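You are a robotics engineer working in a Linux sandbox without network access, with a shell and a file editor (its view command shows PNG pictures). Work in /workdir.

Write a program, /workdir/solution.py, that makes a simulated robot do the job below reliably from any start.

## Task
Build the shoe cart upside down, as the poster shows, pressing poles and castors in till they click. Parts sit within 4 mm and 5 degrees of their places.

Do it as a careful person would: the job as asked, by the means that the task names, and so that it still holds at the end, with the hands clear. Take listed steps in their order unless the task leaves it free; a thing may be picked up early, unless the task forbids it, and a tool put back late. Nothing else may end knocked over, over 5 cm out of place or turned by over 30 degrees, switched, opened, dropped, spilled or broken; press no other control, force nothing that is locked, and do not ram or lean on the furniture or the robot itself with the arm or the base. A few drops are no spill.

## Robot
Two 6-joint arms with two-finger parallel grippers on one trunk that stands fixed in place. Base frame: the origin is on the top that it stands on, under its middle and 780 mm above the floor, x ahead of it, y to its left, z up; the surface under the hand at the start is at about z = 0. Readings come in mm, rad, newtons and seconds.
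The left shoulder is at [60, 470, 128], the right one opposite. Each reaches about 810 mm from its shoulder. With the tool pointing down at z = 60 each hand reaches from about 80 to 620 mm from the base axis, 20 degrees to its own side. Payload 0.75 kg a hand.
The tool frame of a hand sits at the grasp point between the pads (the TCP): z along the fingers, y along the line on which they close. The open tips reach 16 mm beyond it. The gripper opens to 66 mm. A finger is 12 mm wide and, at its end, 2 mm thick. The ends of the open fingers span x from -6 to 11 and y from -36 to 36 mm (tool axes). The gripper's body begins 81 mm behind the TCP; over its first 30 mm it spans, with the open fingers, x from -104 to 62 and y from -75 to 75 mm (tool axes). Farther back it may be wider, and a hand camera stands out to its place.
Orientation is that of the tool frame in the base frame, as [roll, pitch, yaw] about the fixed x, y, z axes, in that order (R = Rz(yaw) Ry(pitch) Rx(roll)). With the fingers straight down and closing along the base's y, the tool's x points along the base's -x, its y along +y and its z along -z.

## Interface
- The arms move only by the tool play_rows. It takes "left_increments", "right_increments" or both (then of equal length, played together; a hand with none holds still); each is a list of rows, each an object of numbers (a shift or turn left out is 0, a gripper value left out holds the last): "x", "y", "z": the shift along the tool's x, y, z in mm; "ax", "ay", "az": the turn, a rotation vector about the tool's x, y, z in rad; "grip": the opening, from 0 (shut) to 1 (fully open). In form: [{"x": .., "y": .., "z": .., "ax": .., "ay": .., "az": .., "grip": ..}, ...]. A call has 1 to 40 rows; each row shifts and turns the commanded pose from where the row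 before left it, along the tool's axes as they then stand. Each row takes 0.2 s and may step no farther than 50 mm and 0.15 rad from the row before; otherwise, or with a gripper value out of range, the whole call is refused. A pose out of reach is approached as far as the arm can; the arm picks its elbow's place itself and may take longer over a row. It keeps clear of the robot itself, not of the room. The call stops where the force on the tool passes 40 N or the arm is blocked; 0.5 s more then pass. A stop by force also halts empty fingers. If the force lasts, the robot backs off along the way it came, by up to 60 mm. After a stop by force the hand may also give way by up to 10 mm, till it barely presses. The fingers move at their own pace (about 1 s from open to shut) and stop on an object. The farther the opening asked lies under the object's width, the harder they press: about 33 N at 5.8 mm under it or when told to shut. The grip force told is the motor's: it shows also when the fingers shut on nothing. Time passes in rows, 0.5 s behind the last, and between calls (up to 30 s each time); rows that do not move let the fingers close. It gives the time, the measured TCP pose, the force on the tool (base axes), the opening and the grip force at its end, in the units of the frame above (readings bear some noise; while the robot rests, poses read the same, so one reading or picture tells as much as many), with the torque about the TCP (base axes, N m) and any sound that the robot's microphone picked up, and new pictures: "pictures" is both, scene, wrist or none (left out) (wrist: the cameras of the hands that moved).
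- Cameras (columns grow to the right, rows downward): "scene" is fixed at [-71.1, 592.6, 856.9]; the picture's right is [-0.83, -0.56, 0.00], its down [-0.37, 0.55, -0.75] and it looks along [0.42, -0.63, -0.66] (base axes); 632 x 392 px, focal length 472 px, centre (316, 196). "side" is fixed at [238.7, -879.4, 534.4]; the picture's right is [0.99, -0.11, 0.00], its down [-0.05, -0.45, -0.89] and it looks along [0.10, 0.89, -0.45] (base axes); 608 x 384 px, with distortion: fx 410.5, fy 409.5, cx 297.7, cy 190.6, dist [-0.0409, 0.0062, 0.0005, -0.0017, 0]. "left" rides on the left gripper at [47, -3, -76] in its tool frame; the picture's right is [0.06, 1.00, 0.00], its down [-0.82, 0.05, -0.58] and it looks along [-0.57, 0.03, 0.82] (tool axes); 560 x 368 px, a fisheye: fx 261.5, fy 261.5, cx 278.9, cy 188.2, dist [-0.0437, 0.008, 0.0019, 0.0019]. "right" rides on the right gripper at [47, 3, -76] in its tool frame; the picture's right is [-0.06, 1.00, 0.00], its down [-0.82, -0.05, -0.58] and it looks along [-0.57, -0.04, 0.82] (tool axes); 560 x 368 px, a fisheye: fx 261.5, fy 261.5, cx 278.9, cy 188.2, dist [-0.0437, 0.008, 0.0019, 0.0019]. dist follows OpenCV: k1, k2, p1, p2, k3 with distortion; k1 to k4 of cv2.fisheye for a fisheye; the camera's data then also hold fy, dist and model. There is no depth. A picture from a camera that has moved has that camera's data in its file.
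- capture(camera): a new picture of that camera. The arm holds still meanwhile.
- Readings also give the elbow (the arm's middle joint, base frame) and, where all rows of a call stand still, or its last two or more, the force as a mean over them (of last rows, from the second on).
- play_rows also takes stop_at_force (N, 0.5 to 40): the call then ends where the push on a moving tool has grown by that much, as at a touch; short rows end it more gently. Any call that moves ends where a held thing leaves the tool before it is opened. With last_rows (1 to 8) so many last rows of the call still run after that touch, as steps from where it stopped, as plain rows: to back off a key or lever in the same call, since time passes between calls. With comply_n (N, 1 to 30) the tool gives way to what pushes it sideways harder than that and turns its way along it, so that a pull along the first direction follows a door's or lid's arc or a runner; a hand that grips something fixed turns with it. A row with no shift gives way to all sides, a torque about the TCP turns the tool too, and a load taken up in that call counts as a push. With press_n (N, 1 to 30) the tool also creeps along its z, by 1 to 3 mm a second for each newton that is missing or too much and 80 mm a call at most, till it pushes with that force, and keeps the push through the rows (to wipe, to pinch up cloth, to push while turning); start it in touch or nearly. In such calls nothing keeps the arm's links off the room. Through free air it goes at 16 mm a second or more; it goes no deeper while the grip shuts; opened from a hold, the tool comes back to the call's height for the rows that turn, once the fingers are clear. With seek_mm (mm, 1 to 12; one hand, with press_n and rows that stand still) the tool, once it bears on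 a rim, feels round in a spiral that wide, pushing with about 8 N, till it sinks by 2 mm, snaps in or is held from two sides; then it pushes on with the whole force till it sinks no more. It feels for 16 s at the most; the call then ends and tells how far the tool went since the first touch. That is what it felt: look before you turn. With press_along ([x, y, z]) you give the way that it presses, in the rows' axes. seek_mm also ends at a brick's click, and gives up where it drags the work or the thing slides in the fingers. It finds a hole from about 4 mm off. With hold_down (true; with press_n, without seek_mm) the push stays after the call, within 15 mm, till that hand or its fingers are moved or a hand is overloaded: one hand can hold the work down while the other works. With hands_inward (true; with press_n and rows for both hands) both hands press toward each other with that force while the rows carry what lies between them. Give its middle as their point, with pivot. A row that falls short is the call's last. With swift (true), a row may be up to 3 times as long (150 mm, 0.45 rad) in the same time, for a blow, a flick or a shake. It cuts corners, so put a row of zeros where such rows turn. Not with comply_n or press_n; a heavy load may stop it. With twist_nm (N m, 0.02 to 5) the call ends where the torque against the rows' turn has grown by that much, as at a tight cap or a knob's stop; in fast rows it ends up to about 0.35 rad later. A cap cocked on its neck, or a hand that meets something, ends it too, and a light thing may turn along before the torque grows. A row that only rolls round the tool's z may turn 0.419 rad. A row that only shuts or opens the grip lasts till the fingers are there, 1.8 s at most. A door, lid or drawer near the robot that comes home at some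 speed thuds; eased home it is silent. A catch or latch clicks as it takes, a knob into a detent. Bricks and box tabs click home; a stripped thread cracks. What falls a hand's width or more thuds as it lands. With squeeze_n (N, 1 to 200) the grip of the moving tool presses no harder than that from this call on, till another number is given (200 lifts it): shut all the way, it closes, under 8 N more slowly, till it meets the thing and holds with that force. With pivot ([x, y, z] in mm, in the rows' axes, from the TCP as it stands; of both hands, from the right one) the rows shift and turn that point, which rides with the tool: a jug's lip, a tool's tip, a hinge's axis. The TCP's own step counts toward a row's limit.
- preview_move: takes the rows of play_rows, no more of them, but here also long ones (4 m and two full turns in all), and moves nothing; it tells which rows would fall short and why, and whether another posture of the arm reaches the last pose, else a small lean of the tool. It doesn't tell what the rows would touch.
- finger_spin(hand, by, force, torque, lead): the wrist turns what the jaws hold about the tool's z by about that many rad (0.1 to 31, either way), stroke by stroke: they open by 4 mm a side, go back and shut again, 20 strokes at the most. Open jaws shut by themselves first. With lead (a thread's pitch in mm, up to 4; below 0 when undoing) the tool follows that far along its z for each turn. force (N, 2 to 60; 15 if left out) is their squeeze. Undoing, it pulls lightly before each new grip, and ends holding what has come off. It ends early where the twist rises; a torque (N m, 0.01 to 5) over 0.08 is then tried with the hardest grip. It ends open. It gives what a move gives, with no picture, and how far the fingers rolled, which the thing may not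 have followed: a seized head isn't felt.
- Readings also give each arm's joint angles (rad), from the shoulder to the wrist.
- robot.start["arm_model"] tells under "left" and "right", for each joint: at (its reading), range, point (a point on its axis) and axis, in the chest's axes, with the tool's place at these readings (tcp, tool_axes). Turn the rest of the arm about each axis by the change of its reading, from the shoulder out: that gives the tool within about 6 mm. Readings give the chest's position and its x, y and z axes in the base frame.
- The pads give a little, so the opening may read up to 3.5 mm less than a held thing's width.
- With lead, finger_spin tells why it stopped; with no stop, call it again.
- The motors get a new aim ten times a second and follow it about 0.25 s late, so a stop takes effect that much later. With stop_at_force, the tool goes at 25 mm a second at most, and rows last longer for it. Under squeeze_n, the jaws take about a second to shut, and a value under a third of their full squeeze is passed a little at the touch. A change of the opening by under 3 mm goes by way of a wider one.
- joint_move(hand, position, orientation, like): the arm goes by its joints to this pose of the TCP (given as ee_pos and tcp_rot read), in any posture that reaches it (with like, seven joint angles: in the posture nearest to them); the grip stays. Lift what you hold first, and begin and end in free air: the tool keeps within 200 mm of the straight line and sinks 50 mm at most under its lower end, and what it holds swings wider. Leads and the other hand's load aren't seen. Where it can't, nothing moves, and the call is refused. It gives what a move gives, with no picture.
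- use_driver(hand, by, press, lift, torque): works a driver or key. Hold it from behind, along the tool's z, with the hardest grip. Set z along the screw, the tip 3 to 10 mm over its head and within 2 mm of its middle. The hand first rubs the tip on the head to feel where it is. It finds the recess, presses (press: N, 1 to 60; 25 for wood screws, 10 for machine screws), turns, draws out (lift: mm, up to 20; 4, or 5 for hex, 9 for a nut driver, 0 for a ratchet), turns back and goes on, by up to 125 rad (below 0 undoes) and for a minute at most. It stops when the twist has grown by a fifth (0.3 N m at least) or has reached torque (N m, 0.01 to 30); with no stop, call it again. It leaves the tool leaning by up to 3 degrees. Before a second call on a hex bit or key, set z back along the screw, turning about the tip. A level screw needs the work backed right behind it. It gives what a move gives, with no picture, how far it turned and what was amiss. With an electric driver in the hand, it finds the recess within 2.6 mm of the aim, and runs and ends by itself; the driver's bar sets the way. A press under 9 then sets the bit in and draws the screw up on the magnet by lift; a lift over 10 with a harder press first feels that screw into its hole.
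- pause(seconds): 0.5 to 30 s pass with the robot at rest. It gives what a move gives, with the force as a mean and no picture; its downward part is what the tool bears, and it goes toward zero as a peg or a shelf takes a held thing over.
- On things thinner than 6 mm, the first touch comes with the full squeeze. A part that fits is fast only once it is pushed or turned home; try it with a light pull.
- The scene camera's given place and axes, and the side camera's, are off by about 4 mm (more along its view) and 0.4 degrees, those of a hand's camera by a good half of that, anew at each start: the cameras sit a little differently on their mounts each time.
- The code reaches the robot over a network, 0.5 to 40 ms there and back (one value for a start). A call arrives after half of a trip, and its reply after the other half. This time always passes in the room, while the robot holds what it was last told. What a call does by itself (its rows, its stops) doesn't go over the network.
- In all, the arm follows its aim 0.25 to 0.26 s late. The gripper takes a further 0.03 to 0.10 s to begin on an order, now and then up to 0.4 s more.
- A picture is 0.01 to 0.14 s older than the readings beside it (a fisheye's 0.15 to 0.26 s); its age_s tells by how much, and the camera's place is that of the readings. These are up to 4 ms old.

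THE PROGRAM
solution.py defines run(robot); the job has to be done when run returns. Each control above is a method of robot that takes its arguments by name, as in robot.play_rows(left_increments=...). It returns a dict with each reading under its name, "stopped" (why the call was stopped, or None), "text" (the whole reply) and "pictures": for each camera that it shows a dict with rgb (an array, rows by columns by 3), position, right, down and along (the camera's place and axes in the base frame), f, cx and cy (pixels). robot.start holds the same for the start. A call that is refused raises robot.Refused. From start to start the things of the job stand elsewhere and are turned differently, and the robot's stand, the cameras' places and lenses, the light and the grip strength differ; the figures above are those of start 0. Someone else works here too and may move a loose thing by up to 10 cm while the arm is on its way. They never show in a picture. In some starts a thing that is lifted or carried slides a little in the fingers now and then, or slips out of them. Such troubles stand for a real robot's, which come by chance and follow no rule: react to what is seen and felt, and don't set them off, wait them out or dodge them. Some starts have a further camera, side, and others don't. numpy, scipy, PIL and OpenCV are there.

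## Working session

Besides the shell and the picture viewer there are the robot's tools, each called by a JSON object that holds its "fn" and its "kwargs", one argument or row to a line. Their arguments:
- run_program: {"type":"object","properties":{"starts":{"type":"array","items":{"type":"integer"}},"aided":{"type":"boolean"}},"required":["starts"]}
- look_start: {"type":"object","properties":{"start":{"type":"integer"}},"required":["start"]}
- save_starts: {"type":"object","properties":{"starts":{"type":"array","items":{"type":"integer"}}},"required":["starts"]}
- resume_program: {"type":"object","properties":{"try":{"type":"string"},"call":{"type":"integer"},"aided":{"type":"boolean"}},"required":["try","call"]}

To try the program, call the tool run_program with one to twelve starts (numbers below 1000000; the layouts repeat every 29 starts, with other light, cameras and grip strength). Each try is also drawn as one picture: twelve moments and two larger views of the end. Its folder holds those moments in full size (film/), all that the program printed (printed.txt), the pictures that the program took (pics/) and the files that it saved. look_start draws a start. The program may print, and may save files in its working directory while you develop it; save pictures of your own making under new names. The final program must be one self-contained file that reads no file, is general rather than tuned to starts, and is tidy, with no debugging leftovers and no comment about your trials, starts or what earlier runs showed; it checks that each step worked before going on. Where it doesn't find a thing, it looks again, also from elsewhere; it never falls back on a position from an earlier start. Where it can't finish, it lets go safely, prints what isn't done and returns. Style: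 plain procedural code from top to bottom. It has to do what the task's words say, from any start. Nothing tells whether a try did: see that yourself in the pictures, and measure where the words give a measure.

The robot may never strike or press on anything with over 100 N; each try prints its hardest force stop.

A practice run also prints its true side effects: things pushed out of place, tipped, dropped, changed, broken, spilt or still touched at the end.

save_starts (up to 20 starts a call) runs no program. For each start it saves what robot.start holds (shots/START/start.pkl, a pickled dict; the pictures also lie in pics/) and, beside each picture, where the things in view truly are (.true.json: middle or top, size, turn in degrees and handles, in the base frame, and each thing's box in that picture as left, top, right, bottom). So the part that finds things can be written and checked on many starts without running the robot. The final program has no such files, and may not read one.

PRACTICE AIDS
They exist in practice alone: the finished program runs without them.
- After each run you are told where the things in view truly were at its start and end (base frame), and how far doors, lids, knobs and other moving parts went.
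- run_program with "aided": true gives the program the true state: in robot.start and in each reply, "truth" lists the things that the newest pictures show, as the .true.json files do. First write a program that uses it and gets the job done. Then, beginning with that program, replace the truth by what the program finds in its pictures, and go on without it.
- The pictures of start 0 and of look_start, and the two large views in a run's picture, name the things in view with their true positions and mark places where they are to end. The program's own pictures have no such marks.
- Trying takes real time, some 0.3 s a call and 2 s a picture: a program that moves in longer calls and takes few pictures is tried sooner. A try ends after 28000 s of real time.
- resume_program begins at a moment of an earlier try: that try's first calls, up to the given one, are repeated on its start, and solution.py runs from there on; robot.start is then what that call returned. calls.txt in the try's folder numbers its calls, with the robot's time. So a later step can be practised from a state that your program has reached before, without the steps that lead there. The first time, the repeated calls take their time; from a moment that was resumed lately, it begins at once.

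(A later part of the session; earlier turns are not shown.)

```bash
cd /workdir; cat src/50_*.py src/60_*.py
```

```text
# ---------------------------------------------------------------- moving the arms

def read_joints(hand):
    return np.delete(np.array(S.reply[hand + "_joint angles"], float), 2)


def opening(hand):
    return S.reply[hand + "_finger_gap"]


def call(control, **arguments):
    """Use a control of the robot, and keep track of the joints within their backlash."""
    try:
        reply = getattr(S.robot, control)(**arguments)
    except S.robot.Refused as refusal:
        raise Trouble(f"{control} was refused: {refusal}")
    S.reply = {**S.reply, **reply}
    S.clicks += "snap" in reply["text"] or "click" in reply["text"]
    for hand in OTHER:
        q = read_joints(hand)
        S.q[hand] = np.clip(S.q[hand], q - BACKLASH, q + BACKLASH)
    return reply


def take_up(hand):
    """Command the joints to where they are, so that the commanded posture is known."""
    q = read_joints(hand)
    S.command[hand], S.trim[hand] = q + lead(hand, q, 0), np.zeros(6)
    T = read_pose(hand, S.command[hand])
    call("joint_move", hand=hand, position=T[:3, 3].tolist(),
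         orientation=Rotation.from_matrix(T[:3, :3]).as_euler("xyz").tolist(),
         like=np.insert(S.command[hand], 2, 0).tolist())


def drive(hand, commands, pace):
    """Lead the command through the given postures, by about pace mm a row."""
    way = [S.command[hand]]
    for q in commands:
        probe = read_pose(hand, np.linspace(way[-1], q, 9))
        moves = 8 * untwist(inv(probe[:-1]) @ probe[1:])
        count = max(norm(moves[:, :3], axis=1).max() / pace, np.abs(q - way[-1]).max() / .16,
                    norm(moves[:, 3:], axis=1).max() / min(.13, pace / 200))
        way += list(np.linspace(way[-1], q, int(count) + 2)[1:])
    poses = read_pose(hand, np.array(way))
    rows = [dict(zip(("x", "y", "z", "ax", "ay", "az"), row))
            for row in untwist(inv(poses[:-1]) @ poses[1:]).tolist()]
    for first in range(0, len(rows), 40):
        reply = call("play_rows", **{hand + "_increments": rows[first:first + 40]})
        if reply["stopped"]:
            take_up(hand)
            raise Trouble(f"the {hand} arm stopped: {reply['stopped']}")
    S.command[hand] = way[-1]


def follow(hand, path, pace):
    """Take the joints through the postures, leading them by what weight and friction take."""
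    commands, last = [], S.q[hand]
    for q in path:
        commands.append(q + lead(hand, q, np.clip((q - last) / .002, -1, 1)) + S.trim[hand])
        last = q
    drive(hand, commands, pace)


def reach(hand, T):
    q, possible = posture(hand, T)
    if not np.all((q > LOW - .1) & (q < HIGH + .07)):
        raise Trouble(f"out of the {hand} arm's reach")
    return q


def travel(hand, goal):
    """Go to a posture, round all that is in the way."""
    if sweep(S.q[hand], goal) > 8:
        path = route(hand, goal, S.margin) or route(hand, goal, S.margin / 2)
        if not path:
            raise Trouble(f"no way for the {hand} arm")
        S.trim[hand] = np.zeros(6)
        follow(hand, path, 30 if S.held[hand] else 42)


def glide(hand, T, pace=10):
    """Go straight to a tool pose."""
    start = tool(hand)
    count = int(norm(untwist(inv(start) @ T) * [1, 1, 1, 150, 150, 150]) / pace) + 1
    follow(hand, reach(hand, between(start, T, np.arange(1, count + 1) / count)), 1.5 * pace)


def settle(hand, T, onward, tolerance=.7):
    """Come to rest just at T, each joint arriving the way it will go on toward the pose onward."""
    q = reach(hand, T)
    way = np.where(reach(hand, between(T, onward, 3 / norm((onward - T)[:3, 3]))) > q, 1, -1)
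    for _ in range(3):
        follow(hand, [q - way * (2 / JOINT_SCALE + 2 * BACKLASH), q], 8)
        if norm(untwist(inv(T) @ tool(hand)) * [1, 1, 1, 60, 60, 60]) < tolerance:
            break
        S.trim[hand] = np.clip(S.trim[hand] + .9 * (q - S.q[hand]), -.03, .03)


def set_fingers(hand, gap):
    call("play_rows", **{hand + "_increments": [{"grip": float(np.clip(gap / 66, 0, 1))}]})


def rest(hand):
    travel(hand, REST)


# ---------------------------------------------------------------- pictures

def project(lens, points):
    """Pixels of points that are given in the camera's frame."""
    x, y, z = np.moveaxis(points, -1, 0)
    k = lens.get("dist")
    if lens.get("model") == "fisheye":
        radius = np.hypot(x, y) + 1e-9
        angle = np.arctan2(radius, z)
        scale = angle * np.polyval([*k[::-1], 1], angle * angle) / radius
        u, v = x * scale, y * scale
    else:
        u, v = (np.clip(a / np.maximum(z, 1), -1.3, 1.3) for a in (x, y))
        if k is not None:
            square = u * u + v * v
            scale = np.polyval([k[4], k[1], k[0], 1], square)
            u, v = (u * scale + 2 * k[2] * u * v + k[3] * (square + 2 * u * u),
                    v * scale + 2 * k[3] * u * v + k[2] * (square + 2 * v * v))
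    return np.stack([lens["cx"] + lens["f"] * u, lens["cy"] + lens.get("fy", lens["f"]) * v], -1)


def sample(image, pixels):
    """The image's values between its pixels; 0 outside it."""
    flat = pixels.reshape(-1, 2).astype(np.float32)
    table = np.pad(flat, ((0, 512 - len(flat) % 512), (0, 0))).reshape(-1, 512, 2)
    values = cv2.remap(image, table, None, cv2.INTER_LINEAR).reshape((-1,) + image.shape[2:])
    return values[:len(flat)].reshape(pixels.shape[:-1] + image.shape[2:])


def blur(image, sigma):
    return cv2.GaussianBlur(image, (0, 0), sigma)


def camera_pose(picture):
    u, _, v = np.linalg.svd(np.array([picture[k] for k in ("right", "down", "along")]).T)
    return frame(u @ v, picture["position"])


def silhouette(view, solids, T, grow):
    """Where solids at the camera-frame pose T lie in the picture."""
    mask = np.zeros(view.rgb.shape[:2], np.uint8)
    share = np.linspace(0, 1, 5)[:, None, None]
    for solid in solids:
        points = solid.edges[:, 0] * share + solid.edges[:, 1] * (1 - share)
        pixels = project(view.lens, apply(T, points.reshape(-1, 3)))
        cv2.fillConvexPoly(mask, cv2.convexHull(pixels.round().astype(np.int32)), 1)
    return cv2.dilate(mask, cv2.getStructuringElement(cv2.MORPH_ELLIPSE, (2 * grow + 1,) * 2)) > 0


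def make_view(camera, picture, fingers_masked=True):
    """A picture made ready for fitting, with the camera's pose and the arms that may hide things."""
    rgb = blur(picture["rgb"].astype(np.float32), .7)
    red, green, blue = np.moveaxis(rgb, -1, 0)
    hues = blur(np.dstack([2 * (red - blue), 3 * green - 1.5 * (red + blue)]), .7)
    view = Record(camera=camera, lens=picture, rgb=rgb, features=np.dstack([rgb.mean(2), hues]),
                  tints=np.log(rgb + 8) @ np.float32([[1 / 3, 1, -.5], [1 / 3, 0, 1], [1 / 3, -1, -.5]]),
                  level=blur(rgb.mean(2), 4) + 25, fields={}, usable=np.zeros(red.shape, np.float32),
                  pose=camera_pose(picture), spread=np.array([4, 4, 6, .007, .007, .007]),
                  arms=[b for hand in OTHER if hand != camera for b in arm_bodies(hand)])
    view.usable[3:-3, 3:-3] = 1
    if camera in OTHER:
        view.q, view.pose = S.q[camera].copy(), tool(camera) @ S.mount[camera]
        view.spread = np.array([2, 2, 2, .008, .008, .008])
        rows, columns = np.indices(red.shape)
        view.usable[np.hypot(columns - picture["cx"], rows - picture["cy"]) > 272] = 0
        fingers = finger_shape(round(opening(camera))).solids[0 if fingers_masked else 2:]
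        view.usable[silhouette(view, fingers, inv(S.mount[camera]), 4 if fingers_masked else 12)] = 0
        S.blank[camera] = picture, blur(view.usable, 6)
    dx, dy = (cv2.Sobel(view.features, -1, *d) / 8 / view.level[..., None] for d in ((1, 0), (0, 1)))
    xx, xy, yy = (blur((a * b).sum(2), 1.2) * view.usable for a, b in ((dx, dx), (dx, dy), (dy, dy)))
    view.grain = np.dstack([xx - yy, 2 * xy]) / (xx + yy + .03 ** 2)[..., None]
    return view


def take(*cameras):
    """New views, taken once the arms have come to rest."""
    call("pause", seconds=.5)
    return [make_view(c, call("capture", camera=c)["pictures"][c]) for c in cameras]


def likeness(view, colour):
    """How much each pixel has the colour, from 0 to 1."""
    off = np.float32((view.tints - S.white_tint[view.camera] - colour[0]) / colour[1])
    return np.exp(-.3 * (off ** 2).sum(2) ** 1.5)


def edge_field(view, colour, softness):
    """For each pixel the grain of the picture's edges, and the way in which the colour ends."""
    if (colour, softness) not in view.fields:
        like = blur(likeness(view, colour), 1.2)
        fall = np.dstack([-.35 * cv2.Sobel(like, -1, *d) * view.usable for d in ((1, 0), (0, 1))])
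        view.fields[colour, softness] = blur(np.dstack([view.grain, fall]), softness)
    return view.fields[colour, softness]


# ---------------------------------------------------------------- fitting shapes to edges

def hidden(bodies, eye, points):
    """Which of the points have one of the bodies between them and the eye."""
    result = np.zeros(len(points), bool)
    length = norm(points - eye, axis=1)
    rays = (points - eye) / length[:, None]
    for form, T in bodies:
        origin, local = (eye - T[:3, 3]) @ T[:3, :3], rays @ T[:3, :3]
        for solid in form.solids:
            middle = solid.middle - origin
            near = np.flatnonzero(middle @ middle - (local @ middle) ** 2 < solid.radius ** 2)
            if len(near):
                slope = local[near] @ solid.planes[:, :3].T + 1e-9
                depth = -(solid.planes[:, :3] @ origin + solid.planes[:, 3] + .15) / slope
                enter = np.where(slope < 0, depth, 0).max(1)
                leave = np.where(slope > 0, depth, np.inf).min(1)
                result[near] |= (enter < leave) & (enter < length[near] - 1)
    return result


def contour(form, eye):
    """Points on the shape's edges that face the eye, and the steps along them, anticlockwise."""
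    pieces = [form.lines[(unit(eye - form.lines[:, 0]) * form.lines[:, 2]).sum(1) > .12, :2]]
    for solid in form.solids:
        one, two = (((eye - solid.edges[:, 0]) * solid.edges[:, k]).sum(1) > 0 for k in (2, 3))
        ends = solid.edges[(one != two) | (one & two & solid.crease), :2]
        inward = (np.cross(ends[:, 1] - ends[:, 0], eye - ends[:, 0]) * (solid.middle - ends[:, 0])).sum(1)
        pieces.append(np.where(inward[:, None, None] < 0, ends, ends[:, ::-1]))
    a, b = np.vstack(pieces).transpose(1, 0, 2)
    count = np.maximum(1, np.round(norm(b - a, axis=1) / form.step)).astype(int)
    k = np.repeat(np.arange(len(a)), count)
    along = ((b - a) / count[:, None])[k]
    return a[k] + along * (np.arange(len(k)) - (np.cumsum(count) - count)[k] + .5)[:, None], along


def edges(view, camera, bodies, others):
    """The bodies' edge points that the camera sees: in space, in the picture, normals, weights."""
    eye, points, along = camera[:3, 3], [], []
    for form, T in bodies:
        p, a = contour(form, (eye - T[:3, 3]) @ T[:3, :3])
        points.append(apply(T, p))
        along.append(a @ T[:3, :3].T)
    points, along = np.vstack(points), np.vstack(along)
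    local = apply(inv(camera), points)
    pixels = project(view.lens, local)
    tangent = (project(view.lens, local + .02 * along @ camera[:3, :3]) - pixels) * 50
    seen = (sample(view.usable, pixels) > .9) & (local[:, 2] > 5) & (norm(tangent, axis=1) > .2)
    seen[seen] = ~hidden(bodies + others + view.arms, eye, points[seen])
    return (points[seen], pixels[seen], unit(tangent[seen])[:, ::-1] * [-1, 1],
            np.minimum(norm(tangent[seen], axis=1) / 4, 1))


def nearest_edge(view, pixels, normals, span):
    """How far along each normal the picture has an edge, and how clear that is."""
    offsets = steps(-span - 1.5, span + 1.5, .5)
    line = pixels[:, None] + normals[:, None] * offsets[:, None]
    side = normals[:, None, ::-1] * [1, -1]
    values = sum(sample(view.features, line + k * side) for k in (-1, 0, 1)) / 3
    slope = norm(values[:, 4:] - values[:, :-4], axis=2) / 2
    slope *= (sample(view.usable, line[:, 2:-2]) > .9) / (sample(view.level, pixels)[:, None] + 1e-3)
    before, here, after, offsets = slope[:, :-2], slope[:, 1:-1], slope[:, 2:], offsets[3:-3]
    peak = (here >= before) & (here > after) & (here > .012)
    best = (peak * here / (here + .08) * np.exp(-1.4 * (offsets / span) ** 2)).argmax(1)
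    a, b, c, found = (m[np.arange(len(best)), best] for m in (before, here, after, peak))
    offset = offsets[best] + .25 * (a - c) / np.minimum(a - 2 * b + c, -1e-6)
    return found * offset, found * b / (b + .04)


def thing(parts, pivot, spread, pose=None):
    """Parts that move as one in a fit, about the pivot and by about the spread along its axes."""
    move = np.eye(4) if pose is None else pose @ inv(place_of(parts[0]))
    return Record(parts=parts, pose=pivot, spread=np.array(spread, float),
                  bodies=[(SHAPES[p.kind], inv(pivot) @ move @ place_of(p)) for p in parts])


def placed(item, pose):
    return [(form, pose @ T) for form, T in item.bodies]


def bystanders(things):
    """The bodies that are not being fitted, but may hide those that are."""
    fitted = {id(part) for item in things for part in item.parts}
    return [body(part) for part in S.parts if id(part) not in fitted]


def fit(views, things, spans=(6, 4, 3, 2, 2)):
    """Adjust the cameras and the things together till the things' edges lie on the pictures'.

    Gives the cameras' and the things' new poses, each first part's pose, how much of each thing's
    outline was found (and, by view, found and expected) and the covariance of the adjustments.
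    """
    items, n, others = views + things, len(views), bystanders(things)
    spread = np.array([item.spread for item in items])
    x, prior = np.zeros(spread.size), np.eye(spread.size)
    poses, tally = np.array([item.pose for item in items]), np.zeros((n, len(things), 2))
    for span in spans:
        rows, bodies = [], [placed(item, T) for item, T in zip(things, poses[n:])]
        for i, j in np.ndindex(n, len(things)):
            view, rest_of = views[i], sum(bodies[:j] + bodies[j + 1:], others)
            points, pixels, normals, weight = edges(view, poses[i], bodies[j], rest_of)
            offset, clear = nearest_edge(view, pixels, normals, span)
            tally[i, j] = weight @ (clear * np.exp(-offset ** 2 / 2)), weight.sum()
            local = apply(inv(poses[i]), points)
            nudged = project(view.lens, local[:, None] + .01 * np.eye(3)) - pixels[:, None]
            pull = (nudged * normals[:, None]).sum(2) * 100 @ poses[i, :3, :3].T
            slopes = np.zeros((len(points),) + spread.shape)
            for k, sign in ((i, -1), (n + j, 1)):
                moment = np.cross(points - poses[k, :3, 3], pull)
                slopes[:, k] = sign * np.c_[pull @ poses[k, :3, :3], moment @ poses[k, :3, :3]]
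            rows.append(((slopes * spread).reshape(len(points), x.size), offset, weight * clear))
        slopes, offset, weight = (np.concatenate(column) for column in zip(*rows))
        change = 0 * x
        for scale in np.maximum(span / np.array([1, 2, 3.5, 3.5]), .6):
            trust = weight / ((1 + ((offset - slopes @ change) / scale) ** 2) * (1 + span / 4)) ** 2
            information = slopes.T @ (slopes * trust[:, None]) + prior
            change = np.linalg.solve(information, slopes.T @ (trust * offset) - x)
        x, poses = x + change, poses @ twist(change.reshape(-1, 6) * spread)
    found, expected = tally.sum(0).T
    return Record(cameras=poses[:n], poses=poses[n:], tally=tally, effort=x @ x,
                  places=[T @ item.bodies[0][1] for item, T in zip(things, poses[n:])],
                  scores=found / (expected + 3),
                  covariance=inv(information) * np.outer(spread, spread))


def agreement(views, item, moves, softness=.1, count=100):
    """How well the thing's outline suits edges and colours after each of the given small moves."""
    total, weights = np.zeros(len(moves)), 3
    bodies, others = placed(item, item.pose), bystanders([item])
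    for view, colour in product(views, {form.colour: None for form, _ in bodies}):
        own = [b for b in bodies if b[0].colour == colour]
        points, _, normals, weight = edges(view, view.pose, own, bodies + others)
        some = slice(None, None, len(points) // count + 1)
        x, y = normals[some].T
        pixels = project(view.lens, apply(inv(view.pose) @ moves, points[some]))
        field = sample(edge_field(view, colour, softness), pixels)
        expected = np.c_[x * x - y * y, 2 * x * y, x, y] * weight[some, None] * some.step
        total += field.reshape(len(moves), -1) @ expected.ravel()
        weights += weight.sum()
    return total / weights


def about(pivot, offsets):
    """Moves by the given shifts and turns in the pivot's frame."""
    return pivot @ twist(offsets) @ inv(pivot)


def aligned(view, item, span):
    """The view with its hand turned at the wrist, by up to span, so that it best suits the thing."""
    turns = grid([0], [0], [0], *[steps(-span, span, .011)] * 2, steps(-span, span, .02))
    wrist = backed(view.pose @ inv(S.mount[view.camera]), HAND_LENGTH)
    moves = about(frame(view.pose[:3, :3], wrist[:3, 3]), turns[norm(turns, axis=1) <= span])
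    best = moves[agreement([view], item, moves, 2.5).argmax()]
    return Record(**{**vars(view), "pose": inv(best) @ view.pose})


def search(views, item, company=(), seeds=3):
    """The best fit of a thing that may lie off by its whole spread, along with other things."""
    offsets = np.zeros((1, 6))
    for scale, softness in ((1, 2.5), (.35, 1.2), (.12, .1)):
        parents = offsets[np.arange(1000) % len(offsets)]
        tries = np.vstack([offsets, parents + S.random.normal(size=(1000, 6)) * item.spread * scale])
        merit = agreement(views, item, about(item.pose, tries), softness)
        merit -= .002 * ((tries / item.spread) ** 2).sum(1)
        offsets = []
        while len(offsets) < 12 and merit.max() > -np.inf:
            offsets.append(tries[merit.argmax()])
            merit[norm((tries - offsets[-1]) / item.spread, axis=1) < scale + .2] = -np.inf
        offsets = np.array(offsets)
    starts = [item] + [Record(**{**vars(item), "pose": item.pose @ twist(x)}) for x in offsets[:seeds]]
    return max((fit(views, [start, *company]) for start in starts), key=lambda f: f.scores.sum())


# ---------------------------------------------------------------- choosing where to look from

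def look_at(hand, point, distance, elevations=(50, 90), unlike=(), show=None, novelty=None):
    """Bring a hand's camera to where it sees the point, from another side than the given eyes."""
    n, draw = 5000, S.random.uniform
    show = point + grid(*[(-20, 20)] * 3) if show is None else show
    lengths = distance * draw(.85, 1.5, n)
    T = (at(point) @ rz(draw(-np.pi, np.pi, n)) @ ry(np.pi / 2 + draw(*elevations, n) * DEG)
         @ shift(z=-lengths) @ rz(draw(-np.pi, np.pi, n)) @ rx(draw(-12, 12, n) * DEG)
         @ ry(draw(12, 50, n) * DEG) @ at(-S.mount[hand][:3, 3]))
    q, possible = posture(hand, T)
    q, cameras, lengths = q[possible], T[possible] @ S.mount[hand], lengths[possible]
    eyes, (lens, usable) = cameras[:, :3, 3], S.blank[hand]
    cost = 2.5 * lengths / distance + .5 * strain(q) + sweep(q, S.q[hand]) / 900
    cost += 6 * (1 - sample(usable, project(lens, apply(inv(cameras), show))).mean(1))
    cost += novelty(q) if novelty else 0
    for eye in unlike:
        cost += 3 * (unit(eyes - point) @ unit(eye - point)) ** 2
    best, blocks = [], obstacles(hand)
    for some in np.array_split(cost.argsort(), 5):
        if len(best) < 25 and len(some):
            room = arm_clearance(hand, q[some], opening(hand), blocks, S.held[hand], True)
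            best = [*best, *some[room > S.margin]][:25]
    screens = FIXTURES + arm_bodies(OTHER[hand])
    screens += [body(p) for p in S.parts if norm(middle_of(p) - point) > 30]
    probes = point + 11 * np.vstack([np.eye(3)[:2], -np.eye(3)[:2], [0, 0, 0]])
    best.sort(key=lambda k: cost[k] + 3 * hidden(screens, eyes[k], probes).mean())
    for k in best[:3]:
        try:
            travel(hand, q[k])
            return take(hand)[0]
        except Trouble as trouble:
            print("looking from elsewhere:", trouble)
    return None
```

```bash
cd /workdir; cat src/70_*.py src/75_*.py src/78_*.py src/95_*.py
```

```text
# ---------------------------------------------------------------- finding things by colour

# How each kind looks from above as it lies: height, half length, half width, free margin.
FOOTPRINT = {"white shelf": (24, 180, 115, 15), "blue shelf": (24, 180, 115, 15),
             "pole": (24, 130, 7, 12), "sleeve": (15, 11, 11, 14), "castor": (25, 18, 18, 18)}
CELL = 3
TABLE_X, TABLE_Y = steps(21, 750, CELL), steps(-621, 621, CELL)


def open_area(view):
    """The picture's parts that show neither an arm nor its rim."""
    if "open" not in view.fields:
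        masks = [silhouette(view, form.solids, inv(view.pose) @ T, 2) for form, T in view.arms]
        view.fields["open"] = view.usable * ~np.any(masks, 0)
    return view.fields["open"]


def tints_at(view, points):
    pixels = project(view.lens, apply(inv(view.pose), points))
    return sample(view.tints, pixels)[sample(open_area(view), pixels) > .9]


def guess_white(view):
    """Tell from the table's wood how white will look to this camera."""
    tints = tints_at(view, grid(TABLE_X[30:-10:4], TABLE_Y[::4], [0]))
    wood = tints[tints[:, 1] >= np.percentile(tints[:, 1], 60)]
    S.white_tint[view.camera] = np.median(wood, 0) - WOOD[0]


def learn_white(views):
    """Note how the white shelf looks in one camera's views."""
    deck = apply(S.white.pose, grid(steps(-140, 140, 20), steps(-80, 40, 20), [20]))
    S.white_tint[views[0].camera] = np.median(np.vstack([tints_at(v, deck) for v in views]), 0)


def spots(kind, views, count):
    """Places, with a heading, where the table seen from above has a patch like that kind of part."""
    height, length, width, margin = FOOTPRINT[kind]
    points = grid(TABLE_X, TABLE_Y, [height]).reshape(len(TABLE_X), len(TABLE_Y), 3)
    total, weights = 0, 1e-9
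    for view in views:
        pixels = project(view.lens, apply(inv(view.pose), points))
        rays = points - view.pose[:3, 3]
        weight = sample(open_area(view), pixels) * (view.lens["f"] * rays[..., 2] / (rays ** 2).sum(2)) ** 4
        total, weights = total + weight * sample(likeness(view, SHAPES[kind].colour), pixels), weights + weight
    plan = np.float32((total + 3e-10) / weights)
    side = CELL * steps(-1, 1, 1 / int((np.hypot(length, width) + margin) / CELL))
    side *= len(side) // 2
    headings = steps(-90, 88, 2) * DEG if length > width else [0]
    responses = []
    for yaw in headings:
        x, y, _ = np.abs(apply(rz(-yaw), grid(side, side, [0]))).T.reshape(3, len(side), -1)
        out = np.maximum(x - length, y - width) if length > width else np.hypot(x, y) - width
        inside, around = out <= 0, (out > margin / 3) & (out < margin)
        kernel = inside / inside.sum() - around / around.sum()
        responses.append(cv2.filter2D(plan, -1, kernel, borderType=cv2.BORDER_CONSTANT))
    response, best = np.max(responses, 0), np.argmax(responses, 0)
    result = []
    while len(result) < count and response.max() > .12:
        cell = np.unravel_index(response.argmax(), response.shape)
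        result.append(at(points[cell]) @ rz(headings[best[cell]]))
        x, y, _ = np.moveaxis(np.abs(apply(inv(result[-1]), points)), -1, 0)
        response[(x < length + margin) & (y < width + margin)] = 0
    return result


def held_still(view):
    return Record(**{**vars(view), "spread": view.spread / 50})


def find_shelf(shelf, views):
    """Find a shelf on the table. It is level, unless it would then run into the other one."""
    other, fits = blocks_of([body(S.blue if shelf is S.white else S.white)]), []
    for spot in spots(shelf.kind, views, 2):
        pose = raised(spot, -spot[2, 3])
        found = search(views, thing([shelf], pose, (8, 8, .5, .002, .002, .03), pose))
        if shelf is S.blue and clearance(balls_at(SHAPES[shelf.kind], found.places[0]), other) < -8:
            pose = raised(found.places[0], 14)
            found = search(views, thing([shelf], pose, (8, 8, 3, .08, .04, .03), pose))
        fits.append(found)
    best = max(fits, key=lambda f: f.tally[..., 0].sum(), default=None)
    if not best or best.scores[0] < .35:
        return False
    shelf.pose = best.places[0]
    return True


def with_pose(view, pose):
    return Record(**{**vars(view), "pose": pose})


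def lone(part, form, pose, spread=(6, .2)):
    """A shape at a pose that stands for the part in a fit."""
    return Record(parts=[part], pose=pose, spread=np.repeat(spread, 3), bodies=[(form, np.eye(4))])


def find_drum(part, spot, views):
    """The best fits of a small part's main cylinder near the spot, whichever way it points."""
    drum, guesses = DRUMS[part.kind][0], []
    shifts = grid(steps(-16, 16, 2), steps(-16, 16, 2), (-12, 0, 12))
    tilts = (0, 1), (90, 10), (18, 6), (36, 12), (54, 16), (72, 18)
    for tilt, count in tilts[:2] if (part.kind, part.on) == ("sleeve", "table") else tilts:
        for yaw in np.arange(count) * (180 if tilt == 90 else 360) / count:
            item = lone(part, drum, at(spot) @ rz(yaw * DEG) @ ry(tilt * DEG))
            merit, offsets = 0, []
            for view in views:
                moves = shifts @ view.pose[:3, :3].T
                suits = agreement([view], item, at(moves), 1.8, 60) - (norm(moves, axis=1) / 90) ** 2
                merit, offsets = merit + suits.max(), offsets + [moves[suits.argmax()]]
            guesses.append((merit, item.pose, np.array(offsets)))
    fits = []
    for _, pose, offsets in sorted(guesses, key=lambda g: -g[0])[:4]:
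        rays = [unit(spot + offset - view.pose[:3, 3]) for offset, view in zip(offsets, views)]
        across = np.array([np.eye(3) - .85 * np.outer(ray, ray) for ray in rays])
        common = np.linalg.solve(across.sum(0), np.einsum("nij,nj->i", across, offsets))
        shifted = [with_pose(view, at(a @ (common - offset)) @ view.pose)
                   for view, a, offset in zip(views, across, offsets)]
        fits.append(judged(shifted, lone(part, drum, at(common) @ pose), (5, 4, 3)))
    return sorted(fits, key=lambda f: -f.merit)


def coverage(views, form, pose):
    """How much of its colour a shape covers, less what it covers of others, per view in cm^2."""
    total = 0
    for view in views:
        local = inv(view.pose) @ pose
        if ("cover", form.colour) not in view.fields:
            like = likeness(view, form.colour)
            view.fields["cover", form.colour] = np.clip(5 * like - 1, -1, 1) * open_area(view)
        inside = silhouette(view, form.solids[:3], local, 0)
        pixel = norm(apply(local, [form.solids[0].middle])) / view.lens["f"]
        total += view.fields["cover", form.colour][inside].sum() * pixel ** 2
    return total / 100 / len(views)


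def judged(views, item, spans=(5, 4, 3, 2, 2)):
    """A fit of one thing, with the adjusted views and a merit that counts edges and colour."""
    found = fit(views, [item], spans)
    found.views = [with_pose(view, T) for view, T in zip(views, found.cameras)]
    suits = agreement(found.views, with_pose(item, found.poses[0]), np.eye(4)[None])[0]
    found.merit = (found.scores[0] + suits) / 2
    return found


def loose(part, pose, spread=(6, .15)):
    return thing([part], pose @ shift(z=MIDDLE[part.kind]), np.repeat(spread, 3), pose)


def recognise(part, spot, views):
    """The best fit of a small part however it lies near the spot, and its lead over other poses."""
    form, inside, fits = SHAPES[part.kind], DRUMS[part.kind][1], []
    lifts = (0, 28) if part.kind == "castor" and part.on == "table" else (0,)
    drums = sum((find_drum(part, spot + [0, 0, lift], views) for lift in lifts), [])
    for drum in sorted(drums, key=lambda f: -f.merit)[:2]:
        turns = grid((0, 180), steps(0, 345, 15)) * DEG if part.kind == "castor" else np.zeros((1, 2))
        poses = drum.poses[0] @ rx(turns[:, 0]) @ rz(turns[:, 1]) @ inv(inside)
        suits = np.array([coverage(drum.views, form, T) - 9 * (T[2, 3] < -10) for T in poses])
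        fits += [judged(drum.views, loose(part, T)) for T in poses[(-suits).argsort()[:8]]]
    outline = np.array([f.tally[..., 1].sum() + 1 for f in fits])
    ranks = np.array([(f.merit - .4) * length / outline.mean() + coverage(f.views, form, f.places[0]) / 20
                      for f, length in zip(fits, outline)])
    best = fits[ranks.argmax()]
    unlike = [norm(untwist(inv(best.places[0]) @ f.places[0])[3:]) > 25 * DEG for f in fits]
    best.lead = ranks.max() - ranks[unlike].max(initial=0) if part.kind == "castor" else 1
    return best


def find_pole(pole, spot, views):
    """The best fit of a pole that lies at the spot, whichever end its tip is."""
    poses = [spot @ ry(way * 90 * DEG) @ shift(z=-130) for way in (1, -1)]
    spread = (4, 4, 10, .015, .015, 1e-4)
    fits = [search(views, thing([pole], T @ shift(z=154), spread, T), seeds=2) for T in poses]
    best = max((judged(views, thing([pole], f.poses[0], spread, f.places[0])) for f in fits),
               key=lambda f: f.scores[0])
    best.lead = 1
    return best
# ---------------------------------------------------------------- calibration

def measure_mount(hand):
    """Find where the hand's camera really sits, from how it sees the open fingers."""
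    view = make_view(hand, S.reply["pictures"][hand], fingers_masked=False)
    guess_white(view)
    tips = []
    for x, y in ((0, 0), (2, 0), (-2, 0), (0, 2), (0, -2)):
        fingers = Record(parts=[], pose=tool(hand) @ shift(x, y), spread=np.repeat([1.5, 1e-4], 3),
                         bodies=[(finger_shape(round(opening(hand))), np.eye(4))])
        tips.append(fit([held_still(view)], [fingers], (5, 4, 3, 2, 2)))
    best = max(tips, key=lambda f: f.scores[0])
    S.mount[hand] = inv(best.poses[0]) @ best.cameras[0]


def sightings_in(view, doubt):
    """The shelves' poses as a hand's camera sees them, and how to weigh errors of these."""
    view.pose = true_pose(view.camera, view.q) @ S.mount[view.camera]
    both = thing([S.white, S.blue], S.white.pose, np.full(6, 1e-4))
    free = Record(**{**vars(aligned(view, both, doubt)), "spread": np.repeat([10, .05], 3)})
    free.pose, result = fit([free], [both], (10, 8, 6, 4)).cameras[0], []
    for shelf in both.parts:
        found = fit([held_still(free)], [thing([shelf], shelf.pose, np.repeat([10, .04], 3))])
        if found.scores[0] > .55 and found.tally[0, 0, 0] > 35:
            covariance = 6 * found.covariance[6:, 6:] + np.diag(np.repeat([1.3, .004], 3) ** 2)
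            result.append(Record(view=view, shelf=shelf, seen=inv(found.cameras[0]) @ found.places[0],
                                 weights=np.linalg.cholesky(inv(covariance)).T))
    return result


def solve_arms(sightings, guesses):
    """The arms' errors and the shelves' poses that best explain the sightings."""
    shelves = [S.white, S.blue]
    corners = np.c_[SOCKETS, np.zeros(4)]
    spread = np.r_[ERROR_SPREAD, ERROR_SPREAD, np.tile([7, 7, 15, .1, .1, .02], 2)]
    joints = np.array([s.view.q for s in sightings])
    left = np.array([s.view.camera == "left" for s in sightings])[:, None, None]
    which = [int(s.shelf is S.blue) for s in sightings]
    seen, weights = (np.array([vars(s)[k] for s in sightings]) for k in ("seen", "weights"))

    def unpack(x):
        x = x * spread
        return dict(left=x[:18], right=x[18:36]), np.array(guesses) @ twist(x[36:].reshape(2, 6))

    def misfit(x):
        errors, poses = unpack(x)
        cameras = np.where(left, *[true_pose(h, joints, errors[h]) @ S.mount[h] for h in OTHER])
        off = np.einsum("nij,nj->ni", weights, untwist(inv(cameras @ seen) @ poses[which]))
        off /= (1 + (off ** 2).sum(1, keepdims=True) / 30) ** .35
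        heights = np.sort(apply(poses, corners)[..., 2], axis=1)
        heights[:, 2:] /= (1 + heights[:, 2:] ** 2) ** .45  # one side may rest on something
        return np.r_[x, off.ravel(), heights.ravel()]

    S.errors, poses = unpack(least_squares(misfit, 0 * spread, max_nfev=12).x)
    for shelf, pose in zip(shelves, poses):
        shelf.pose = pose


def find_shelves():
    """Find both shelves roughly in the fixed camera's picture, with the arms out of its way."""
    table = grid(steps(150, 600, 50), steps(-150, 450, 50), [20])
    for camera in [c for c in ("scene", "side", "scene") if c in S.cameras]:
        eye = np.array(S.robot.start["pictures"][camera]["position"])
        for hand in OTHER:
            asides = REST + grid(steps(-1.5, 0, .3), (-.5, 0, .4), [0], [0], [0], [0])
            asides = asides[arm_clearance(hand, asides, 66, obstacles(hand), None, True) > S.margin]
            travel(hand, min(asides, key=lambda q: hidden(arm_bodies(hand, q), eye, table).mean()
                             + sweep(q, S.q[hand]) / 20000))
        view = take(camera)[0]
        guess_white(view)
        if all(find_shelf(shelf, [held_still(view)]) for shelf in (S.white, S.blue, S.white)):
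            learn_white([view])
            return
    raise Trouble("the shelves were not found")


def calibrate():
    """Let each arm look at the shelves from many postures, to learn how its readings err."""
    guesses, views, sightings = [S.white.pose, S.blue.pose], {hand: [] for hand in OTHER}, []
    bosses = np.vstack([apply(T, np.c_[SOCKETS, np.full(4, SHELF_TOP)]) for T in guesses])
    for hand, share in (("left", .5), ("right", .15)):
        point, tried = middle_of(S.white) * (1 - share) + middle_of(S.blue) * share, []

        def novelty(q):
            apart = [norm((q - p) * [1, 1, 1, 1, 1.5, .6], axis=1) for p in tried]
            return -2.5 * np.min(apart, 0).clip(0, 1.5) if tried else 0

        while len(views[hand]) < 6 and len(tried) < 12:
            known = len(views[hand]) >= 2
            S.margin = 26 if known else 38
            view = look_at(hand, point, 330, (25, 85) if known else (50, 80),
                           show=bosses[:8 if hand == "left" else 4], novelty=novelty)
            tried.append(S.q[hand])
            found = sightings_in(view, .09 if known else .15) if view else []
            if found:
                views[hand].append(view)
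                sightings += found
                solve_arms(sightings, guesses)
        if len(views[hand]) < 4:
            raise Trouble(f"the {hand} arm could not be calibrated")
        rest(hand)
    solve_arms([s for hand in OTHER for v in views[hand] for s in sightings_in(v, .03)], guesses)
    for hand in OTHER:
        learn_white(views[hand])
    S.margin = 18


# ---------------------------------------------------------------- searching the table

# Where the hands look for parts: beside the shelves first, then over the rest of the table.
FIRST_LOOKS = [("right", x, y) for x, y in ((190, -100), (400, -100), (610, -100),
                                            (610, -310), (400, -310), (190, -310))]
MORE_LOOKS = [("left", 610, 110), ("left", 400, 110), ("left", 170, 110), ("left", 200, 310),
              ("left", 400, 310), ("left", 600, 300), ("right", 550, -500), ("right", 330, -500)]


def of_kind(kind, on=None):
    return [part for part in S.parts if part.kind == kind and on in (None, part.on)]


def forget(part):
    S.parts = [p for p in S.parts if p is not part]


def best_views(views, point, size=18):
    """Up to three views that show what is round the point well."""
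    def quality(view):
        local = apply(inv(view.pose), point + grid(*[(-size, size)] * 3))
        return sample(open_area(view), project(view.lens, local)).mean() ** 2 / norm(local.mean(0))

    return sorted((v for v in views if quality(v) > .001), key=quality, reverse=True)[:3]


def close_look(point, eyes=()):
    """A view from near by, with whichever hand is free and gets there."""
    hands = sorted(OTHER, key=lambda hand: norm(SHOULDER[hand][:3, 3] - point))
    views = (look_at(hand, point, 150, (40, 90), eyes) for hand in hands if not S.held[hand])
    return next((view for view in views if view), None)


def inspect(part, spot):
    """Look at a small part from several sides till its pose is sure. Gives the fit, or None."""
    views, found = [], None
    for _ in range(4):
        view = close_look(spot, [v.pose[:3, 3] for v in views])
        views += [view] if view else []
        if len(views) >= 2 or (views and not view):
            found = recognise(part, spot * [1, 1, 0] + [0, 0, FOOTPRINT[part.kind][0]], views)
            if found.merit < .45 or (found.merit > .65 and found.lead > .04) or not view:
                break
    return found if found and found.merit > .55 else None


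def is_taken(point):
    """Whether something known is at the point, or it lies off the table."""
    known = blocks_of(FIXTURES + [body(p) for p in S.parts if p.kind != "rack"]) + ROOM[1:2]
    return clearance(np.r_[point, 0][None], known) < 4


def add_found(kind, views):
    """Note the parts of a kind that the views show and that are not known yet."""
    part, finds = Record(kind=kind, on="table", pose=np.eye(4)), []
    for spot in spots(kind, views, 9):
        near = best_views(views, spot[:3, 3])
        if near and not is_taken(spot[:3, 3] + [0, 0, 12 * (kind != "sleeve")]):
            finds.append(find_pole(part, spot, near) if kind == "pole"
                         else recognise(part, spot[:3, 3], near))
    for found in sorted(finds, key=lambda f: -f.merit):
        part.pose = found.places[0]
        if len(of_kind(kind)) < 4 and found.merit > .42 and not is_taken(middle_of(part)):
            if kind != "pole" and (found.merit < .7 or len(found.views) < 2):
                found = inspect(part, middle_of(part))
            if found and found.merit > .55:
                new_part(kind, found.places[0])


def add_rack(views):
    poles = np.array([pole.pose @ shift(z=154) for pole in of_kind("pole")])
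    x, y, _ = poles[:, :3, 2].mean(0)
    rack = new_part("rack", at(np.r_[poles[:, :2, 3].mean(0), 28]) @ rz(np.arctan2(y, x)))
    found = search(views, thing([rack], rack.pose, (4, 3, .5, .001, .001, .01)))
    if found.scores[0] > .25:
        rack.pose = found.places[0]


def survey(kinds, near=None):
    """Search the table till four parts of each kind are known, beginning near the given point."""
    looks, views = FIRST_LOOKS + MORE_LOOKS, []
    if near is not None:
        looks = sorted(looks, key=lambda look: norm(look[1:] - near[:2]))
        looks.insert(0, ("left" if near[1] > 60 else "right", *near[:2]))
    for k, (hand, x, y) in enumerate(looks):
        point = np.array([x, y, 15.])
        view = look_at(hand, point, 250, (50, 90), show=point + grid(*[(-100, 0, 100)] * 2, [0]))
        views += [view] if view else []
        if view and (near is not None or k + 1 >= len(FIRST_LOOKS)):
            for kind in [kind for kind in kinds if len(of_kind(kind)) < 4]:
                add_found(kind, views)
                if len(of_kind("pole", "table")) == 4 and not of_kind("rack"):
                    add_rack(views)
            if all(len(of_kind(kind)) == 4 for kind in kinds):
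                break


# ---------------------------------------------------------------- the job

def begin(robot):
    S.robot, S.reply, S.cameras = robot, robot.start, list(robot.start["pictures"])
    S.random, S.clicks, S.margin = np.random.default_rng(0), 0, 30
    S.clutter_height = 85  # till the parts are found, they may stand anywhere
    S.parts, S.white_tint, S.command, S.trim, S.mount = [], {}, {}, {}, {}
    S.blank = {}
    S.q = {hand: read_joints(hand) for hand in OTHER}
    S.errors = {hand: 0 * ERROR_SPREAD for hand in OTHER}
    S.held = {hand: None for hand in OTHER}
    for hand in OTHER:
        read = frame(Rotation.from_euler("xyz", S.reply[hand + "_tcp_rot"]).as_matrix(),
                     S.reply[hand + "_ee_pos"])
        S.mount[hand] = inv(read) @ camera_pose(S.reply["pictures"][hand])
        measure_mount(hand)
    for hand in OTHER:
        take_up(hand)
    S.white, S.blue = (new_part(kind, shift(z=-500)) for kind in ("white shelf", "blue shelf"))
```

```bash
cd /workdir; cat hooks.py off.py data.py t24.py build.py solution.py; cat t21.py | head -60
```

```text
"""dev only: wraps job.py's functions with logging, keeps views, checkpoints"""
import os;os.environ['OMP_NUM_THREADS']='1'
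import sys,faulthandler,pickle,time,traceback,functools
sys.path.insert(0,'/workdir')
import build,job
from job import *
np.set_printoptions(suppress=True,linewidth=200,precision=2)
H=Record(calls=0,t0=time.time(),views=0,truth={},depth=0)
def log(*a): print('[%d %ds]'%(H.calls,time.time()-H.t0)+' '*H.depth,*[np.round(x,1) if isinstance(x,np.ndarray) else round(x,2) if isinstance(x,float) else x for x in a])
def wrap(name,after=None,before=None):
    f=getattr(job,name)
    @functools.wraps(f)
    def g(*a,**k):
        if before: before(*a,**k)
        r=f(*a,**k)
        if after: after(r,*a,**k)
        return r
    setattr(job,name,g)
def on_call(r,control,**k):
    H.calls+=1
    for t in r.get('truth') or []: H.truth[(t['name'],tuple(t['centre']))]=t
    H.last_truth=r.get('truth') or getattr(H,'last_truth',None)
    if 'heard' in r['text']: log('HEARD',[l for l in r['text'].split('\n') if 'heard' in l])
    if r.get('stopped'): log('STOPPED',r['stopped'])
SHAPE_NAMES={}
def slim(v):
    return dict(camera=v.camera,lens=v.lens,pose=v.pose,q=dict(S.q),gaps={h:opening(h) for h in OTHER},errors=dict(S.errors),mount=dict(S.mount),white=dict(S.white_tint),
                parts=[(p.kind,p.on,place_of(p)) for p in S.parts],truth=getattr(H,'last_truth',None),call=H.calls)
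def on_view(v,*a,**k):
    v.n=H.views=H.views+1;os.makedirs('views',exist_ok=True);pickle.dump(slim(v),open('views/%03d.pkl'%v.n,'wb'))
def checkpoint(name=None):
    d={k:v for k,v in vars(S).items() if k not in('robot',)};d['reply']={k:v for k,v in S.reply.items() if k not in('pictures',)}
    name='state_%d.pkl'%H.calls;pickle.dump((d,H.calls,H.views),open(name,'wb'));log('CHECKPOINT',name)
def restore(robot,path):
    d,H.calls,H.views=pickle.load(open('/workdir/runs/'+path,'rb'));vars(S).update(d);S.robot=robot;S.reply={**S.reply,**robot.start}
def start(limit=900):
    faulthandler.dump_traceback_later(limit,exit=True,file=open('watchdog.txt','w'));sys.stdout=open('out.txt','w',buffering=1)
    wrap('call',on_call);wrap('make_view',on_view)
def truths(name): return [t for t in H.truth.values() if t['name']==name]
def guarded(f):
    try: f()
    except Exception: traceback.print_exc(file=sys.stdout);print('FAILED',file=sys.stderr)
    log('end')
"""offline helpers"""
import os;os.environ['OMP_NUM_THREADS']='1'
import build,job,pickle,json,glob,time,tab
from job import *
np.set_printoptions(suppress=True,linewidth=200,precision=2)
def fake(s):
    st=pickle.load(open(f'/workdir/shots/{s}/start.pkl','rb'))
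    S.reply=st;S.q={h:read_joints(h) for h in OTHER};S.errors={h:0*ERROR_SPREAD for h in OTHER};S.parts=[];S.held={h:None for h in OTHER};S.rack=None
    S.random=np.random.default_rng(0);S.margin=16;S.white_tint={};S.blank={};S.clutter_height=45
    S.mount={h:inv(frame(Rotation.from_euler('xyz',st[h+'_tcp_rot']).as_matrix(),st[h+'_ee_pos']))@camera_pose(st['pictures'][h]) for h in OTHER}
    return st
def picture(v,scale=1,gamma=.7):
    im=((v.lens['rgb']/255.)**gamma*255).astype(np.uint8);return cv2.resize(im,None,fx=scale,fy=scale,interpolation=cv2.INTER_CUBIC)
COLS=[(255,0,0),(0,255,0),(255,0,255),(0,255,255),(255,255,0)]
def draw(v,groups,cam=None,scale=2,others=()):
    im=picture(v,scale)
    for k,b in enumerate(groups):
        for p in edges(v,v.pose if cam is None else cam,b,sum(groups[:k]+groups[k+1:],list(others)))[1]:
            x,y=((p+.5)*scale-.5).round().astype(int);im[y:y+1+(scale>2),x:x+1+(scale>2)]=COLS[k%5]
    return im
def crop(im,v,p,scale,half,cam=None,size=None):
    x,y=((project(v.lens,apply(inv(v.pose if cam is None else cam),[p])[0])+.5)*scale).astype(int);half=int(half*scale)
    x=int(np.clip(x,0,im.shape[1]));y=int(np.clip(y,0,im.shape[0]))
    im=np.pad(im,((half,half),(half,half),(0,0)))[y:y+2*half,x:x+2*half];return cv2.resize(im,(size,size),interpolation=cv2.INTER_AREA) if size else im
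def save(ims,out='/workdir/v/a.png',cols=2):
    h=max(i.shape[0] for i in ims);w=max(i.shape[1] for i in ims);M=np.zeros((h*-(-len(ims)//cols),w*cols,3),np.uint8)
    for k,i in enumerate(ims): M[k//cols*h:k//cols*h+i.shape[0],k%cols*w:k%cols*w+i.shape[1]]=i if i.ndim==3 else i[...,None]
    cv2.imwrite(out,M[...,::-1])
def label(im,t):
    im=np.ascontiguousarray(im);cv2.putText(im,str(t),(3,12),0,.42,(255,255,0),1,cv2.LINE_AA);return im
def load(run,n,parts=True):
    d=pickle.load(open(glob.glob(f'/workdir/runs/{run}/views/%03d.pkl'%n)[0],'rb'))
    S.q=d['q'];S.errors=d['errors'];S.mount=d['mount'];S.white_tint=d.get('white',{'left':np.array([5.18,-.01,.03]),'right':np.array([5.13,-.03,.03])});S.blank={};S.clutter_height=45;S.reply={h+'_finger_gap':d['gaps'][h] for h in OTHER}
    S.held={h:None for h in OTHER};S.random=getattr(S,'random',None) or np.random.default_rng(0);S.margin=18
    if parts:
        S.parts=[]
        for k,on,T in d['parts']: new_part(k,T).was=on
        if S.parts: S.white,S.blue=S.parts[:2]
    v=make_view(d['camera'],d['lens']);v.truth=d['truth'];v.n=n;return v
"""dev: close-ups and surveys of run 022 with truths"""
from off import *
import re
RUNS=['022_start%d'%s for s in (4,12,25,6,9,17)]
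def index(run):
    L=open(f'runs/{run}/out.txt').read().split('\n');survey=[int(l.split()[-1]) for l in L if ' survey ' in l and 'None' not in l];close={}
    for l in L:
        m=re.search(r'close (castor sleeve|castor) \[(.*?)\] (\d+)',l)
        if m: close.setdefault((m[1].split()[-1],tuple(float(x) for x in m[2].split())),[]).append(int(m[3]))
    T={}
    for f in glob.glob(f'runs/{run}/views/*.pkl'):
        for t in pickle.load(open(f,'rb'))['truth'] or []: T[(t['name'],tuple(t['centre']))]=t
    return survey,close,list(T.values())
from data import *
import t21,sys
ims=[]
for run in RUNS[int(sys.argv[1])::2]:
    sv,close,T=index(run);TP=t21.true_parts(run,T);V=[load(run,n) for n in sv];t=time.time()
    job.inspect=lambda part,spot:print('  inspect',part.kind,spot.round())
    R=job.recognise
    def rec(part,spot,vs):
        f=R(part,spot,vs);c=(f.places[0]@DRUMS[part.kind][1])[:3,3];d=min(norm(c-t[2]) for t in TP if t[0]==part.kind)
        print('%s%s%.2f/%d'%('' if d<15 else 'FALSE%s '%c.round(),part.kind[0],f.merit,len(vs)),end=' ');return f
    job.recognise=rec
    for kind in ('pole','castor','sleeve'):
        add_found(kind,V)
        if kind=='pole': print(run,[(middle_of(p)-min((t[2] for t in TP if t[0]=='pole'),key=lambda c:norm(c-middle_of(p)))).round().tolist()+[p.pose[0,2].round(2)] for p in of_kind('pole')]);add_rack(V);print('rack',of_kind('rack')[0].pose[:3,3],np.mean([middle_of(p) for p in of_kind('pole')],0))
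    job.recognise=R;print([len(of_kind(k)) for k in ('pole','castor','sleeve')],time.time()-t)
    for v in (V[1],V[4]): ims.append(cv2.resize(draw(v,[[body(p) for p in of_kind(k)] for k in ('rack','pole','castor','sleeve') if of_kind(k)],None,2),None,fx=.75,fy=.75,interpolation=cv2.INTER_AREA))
save(ims,'v/%s.png'%'ab'[int(sys.argv[1])])
import glob
src=''.join(open(f).read() for f in sorted(glob.glob('/workdir/src/[0-9]*.py'))).rstrip()+'\n'
open('/workdir/job.py','w').write(src)
import sys;sys.path.insert(0,'/workdir')
from hooks import *
def run(robot):
    start(400)
    def go():
        restore(robot,'022_start6/state_44.pkl')
        C=at([300,0,330.])
        def both(A,B,ga,gb,name):
            set_fingers('left',ga);set_fingers('right',gb)
            for h,T in (('left',A),('right',backed(B,70))): travel(h,reach(h,T))
            settle('left',A,A@shift(z=5))
            for d in (30,15,0):
                try: glide('right',backed(B,d),8)
                except Trouble as e: log(e)
                log(name,d,untwist(inv(backed(B,d))@tool('right'))*[1,1,1,57,57,57],'model room',clearance(balls_at(finger_shape(gb),tool('right'))[None],blocks_of(arm_bodies('left'))),S.reply['right_wrist_force'],S.reply['text'][:200] if d==0 else '')
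            job.take('left','right','scene')
            glide('right',backed(B,70),12)
        A=C@rz(-75*DEG)@ry(100*DEG)@rz(np.pi)
        both(A,A@shift(z=6)@rx(np.pi)@rz(np.pi/2),22,48,'crossed')
        both(A,A@shift(x=24,z=0)@rx(np.pi)@ry(20*DEG),22,36,'offset')
        both(A,A@shift(z=10)@rx(np.pi)@ry(55*DEG)@rz(np.pi/2),35,58,'angled')
    guarded(go)
from data import *
def true_parts(run,T):
    out=[];cs={tuple(ns):pose for r,ns,pose in pickle.load(open('castors.pkl','rb')) if r==run}
    for t in T:
        c=np.array(t['centre'],float)
        if t['name']=='castor sleeve':
            if t['tilt']<20 or t['tilt']>160: R=np.eye(4)
            else: R=rz(t['yaw']*DEG)@rx(90*DEG)
            out.append(('sleeve',at(c)@R@shift(z=-17),c,17))
        if t['name']=='cart pole': out.append(('pole',at(c)@rz(t['yaw']*DEG)@rx(-90*DEG)@shift(z=-154),c,154))
        if 'wheel' in t['name']:
            pose=min(cs.values(),key=lambda p:norm((p@shift(12,0,47))[:3,3]-c));out.append(('castor',at(c-(pose@shift(12,0,47))[:3,3])@pose,c,None))
        if t['name'].endswith('shelf') and t['tilt']==0: out.append((t['name'].replace('cart ',''),at(c)@rz(t['yaw']*DEG)@shift(z=-17),c,17))
    return out
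if __name__=='__main__':
  obs=[]
  for run in RUNS:
    survey,close,T=index(run);TP=true_parts(run,T)
    for n in range(10,60):
        if not os.path.exists(f'runs/{run}/views/%03d.pkl'%n): break
        v=load(run,n)
        if v.camera!='right': continue
        S.errors=pickle.load(open(f'runs/{run}/views/018.pkl','rb'))['errors'];v.pose=true_pose('right',v.q)@S.mount['right']
        S.parts=[];ps=[new_part(k,p) for k,p,c,m in TP]
        for part,(k,p,c,m) in zip(ps,TP):
            d=norm(c-v.pose[:3,3]);piv=p@(shift(12,0,47) if m is None else shift(z=m))
            if d>(600 if 'shelf' in k else 400 if k=='pole' else 230): continue
            if edges(v,v.pose,[body(part)],[])[3].sum()<(25 if k=='sleeve' else 45): continue
            f=search([held_still(v)],thing([part],piv,np.repeat([6,.02 if k=='pole' or 'shelf' in k else .04],3)),seeds=2)
            if f.scores[0]>.55: obs.append(dict(run=run,n=n,kind=k,q=v.q,mount=S.mount['right'],seen=inv(f.cameras[0])@f.poses[0],true=piv,cov=f.covariance[6:,6:],score=f.scores[0],errors=S.errors['right']))
    print(run,len(obs),flush=True)
  pickle.dump(obs,open('obs.pkl','wb'))
```

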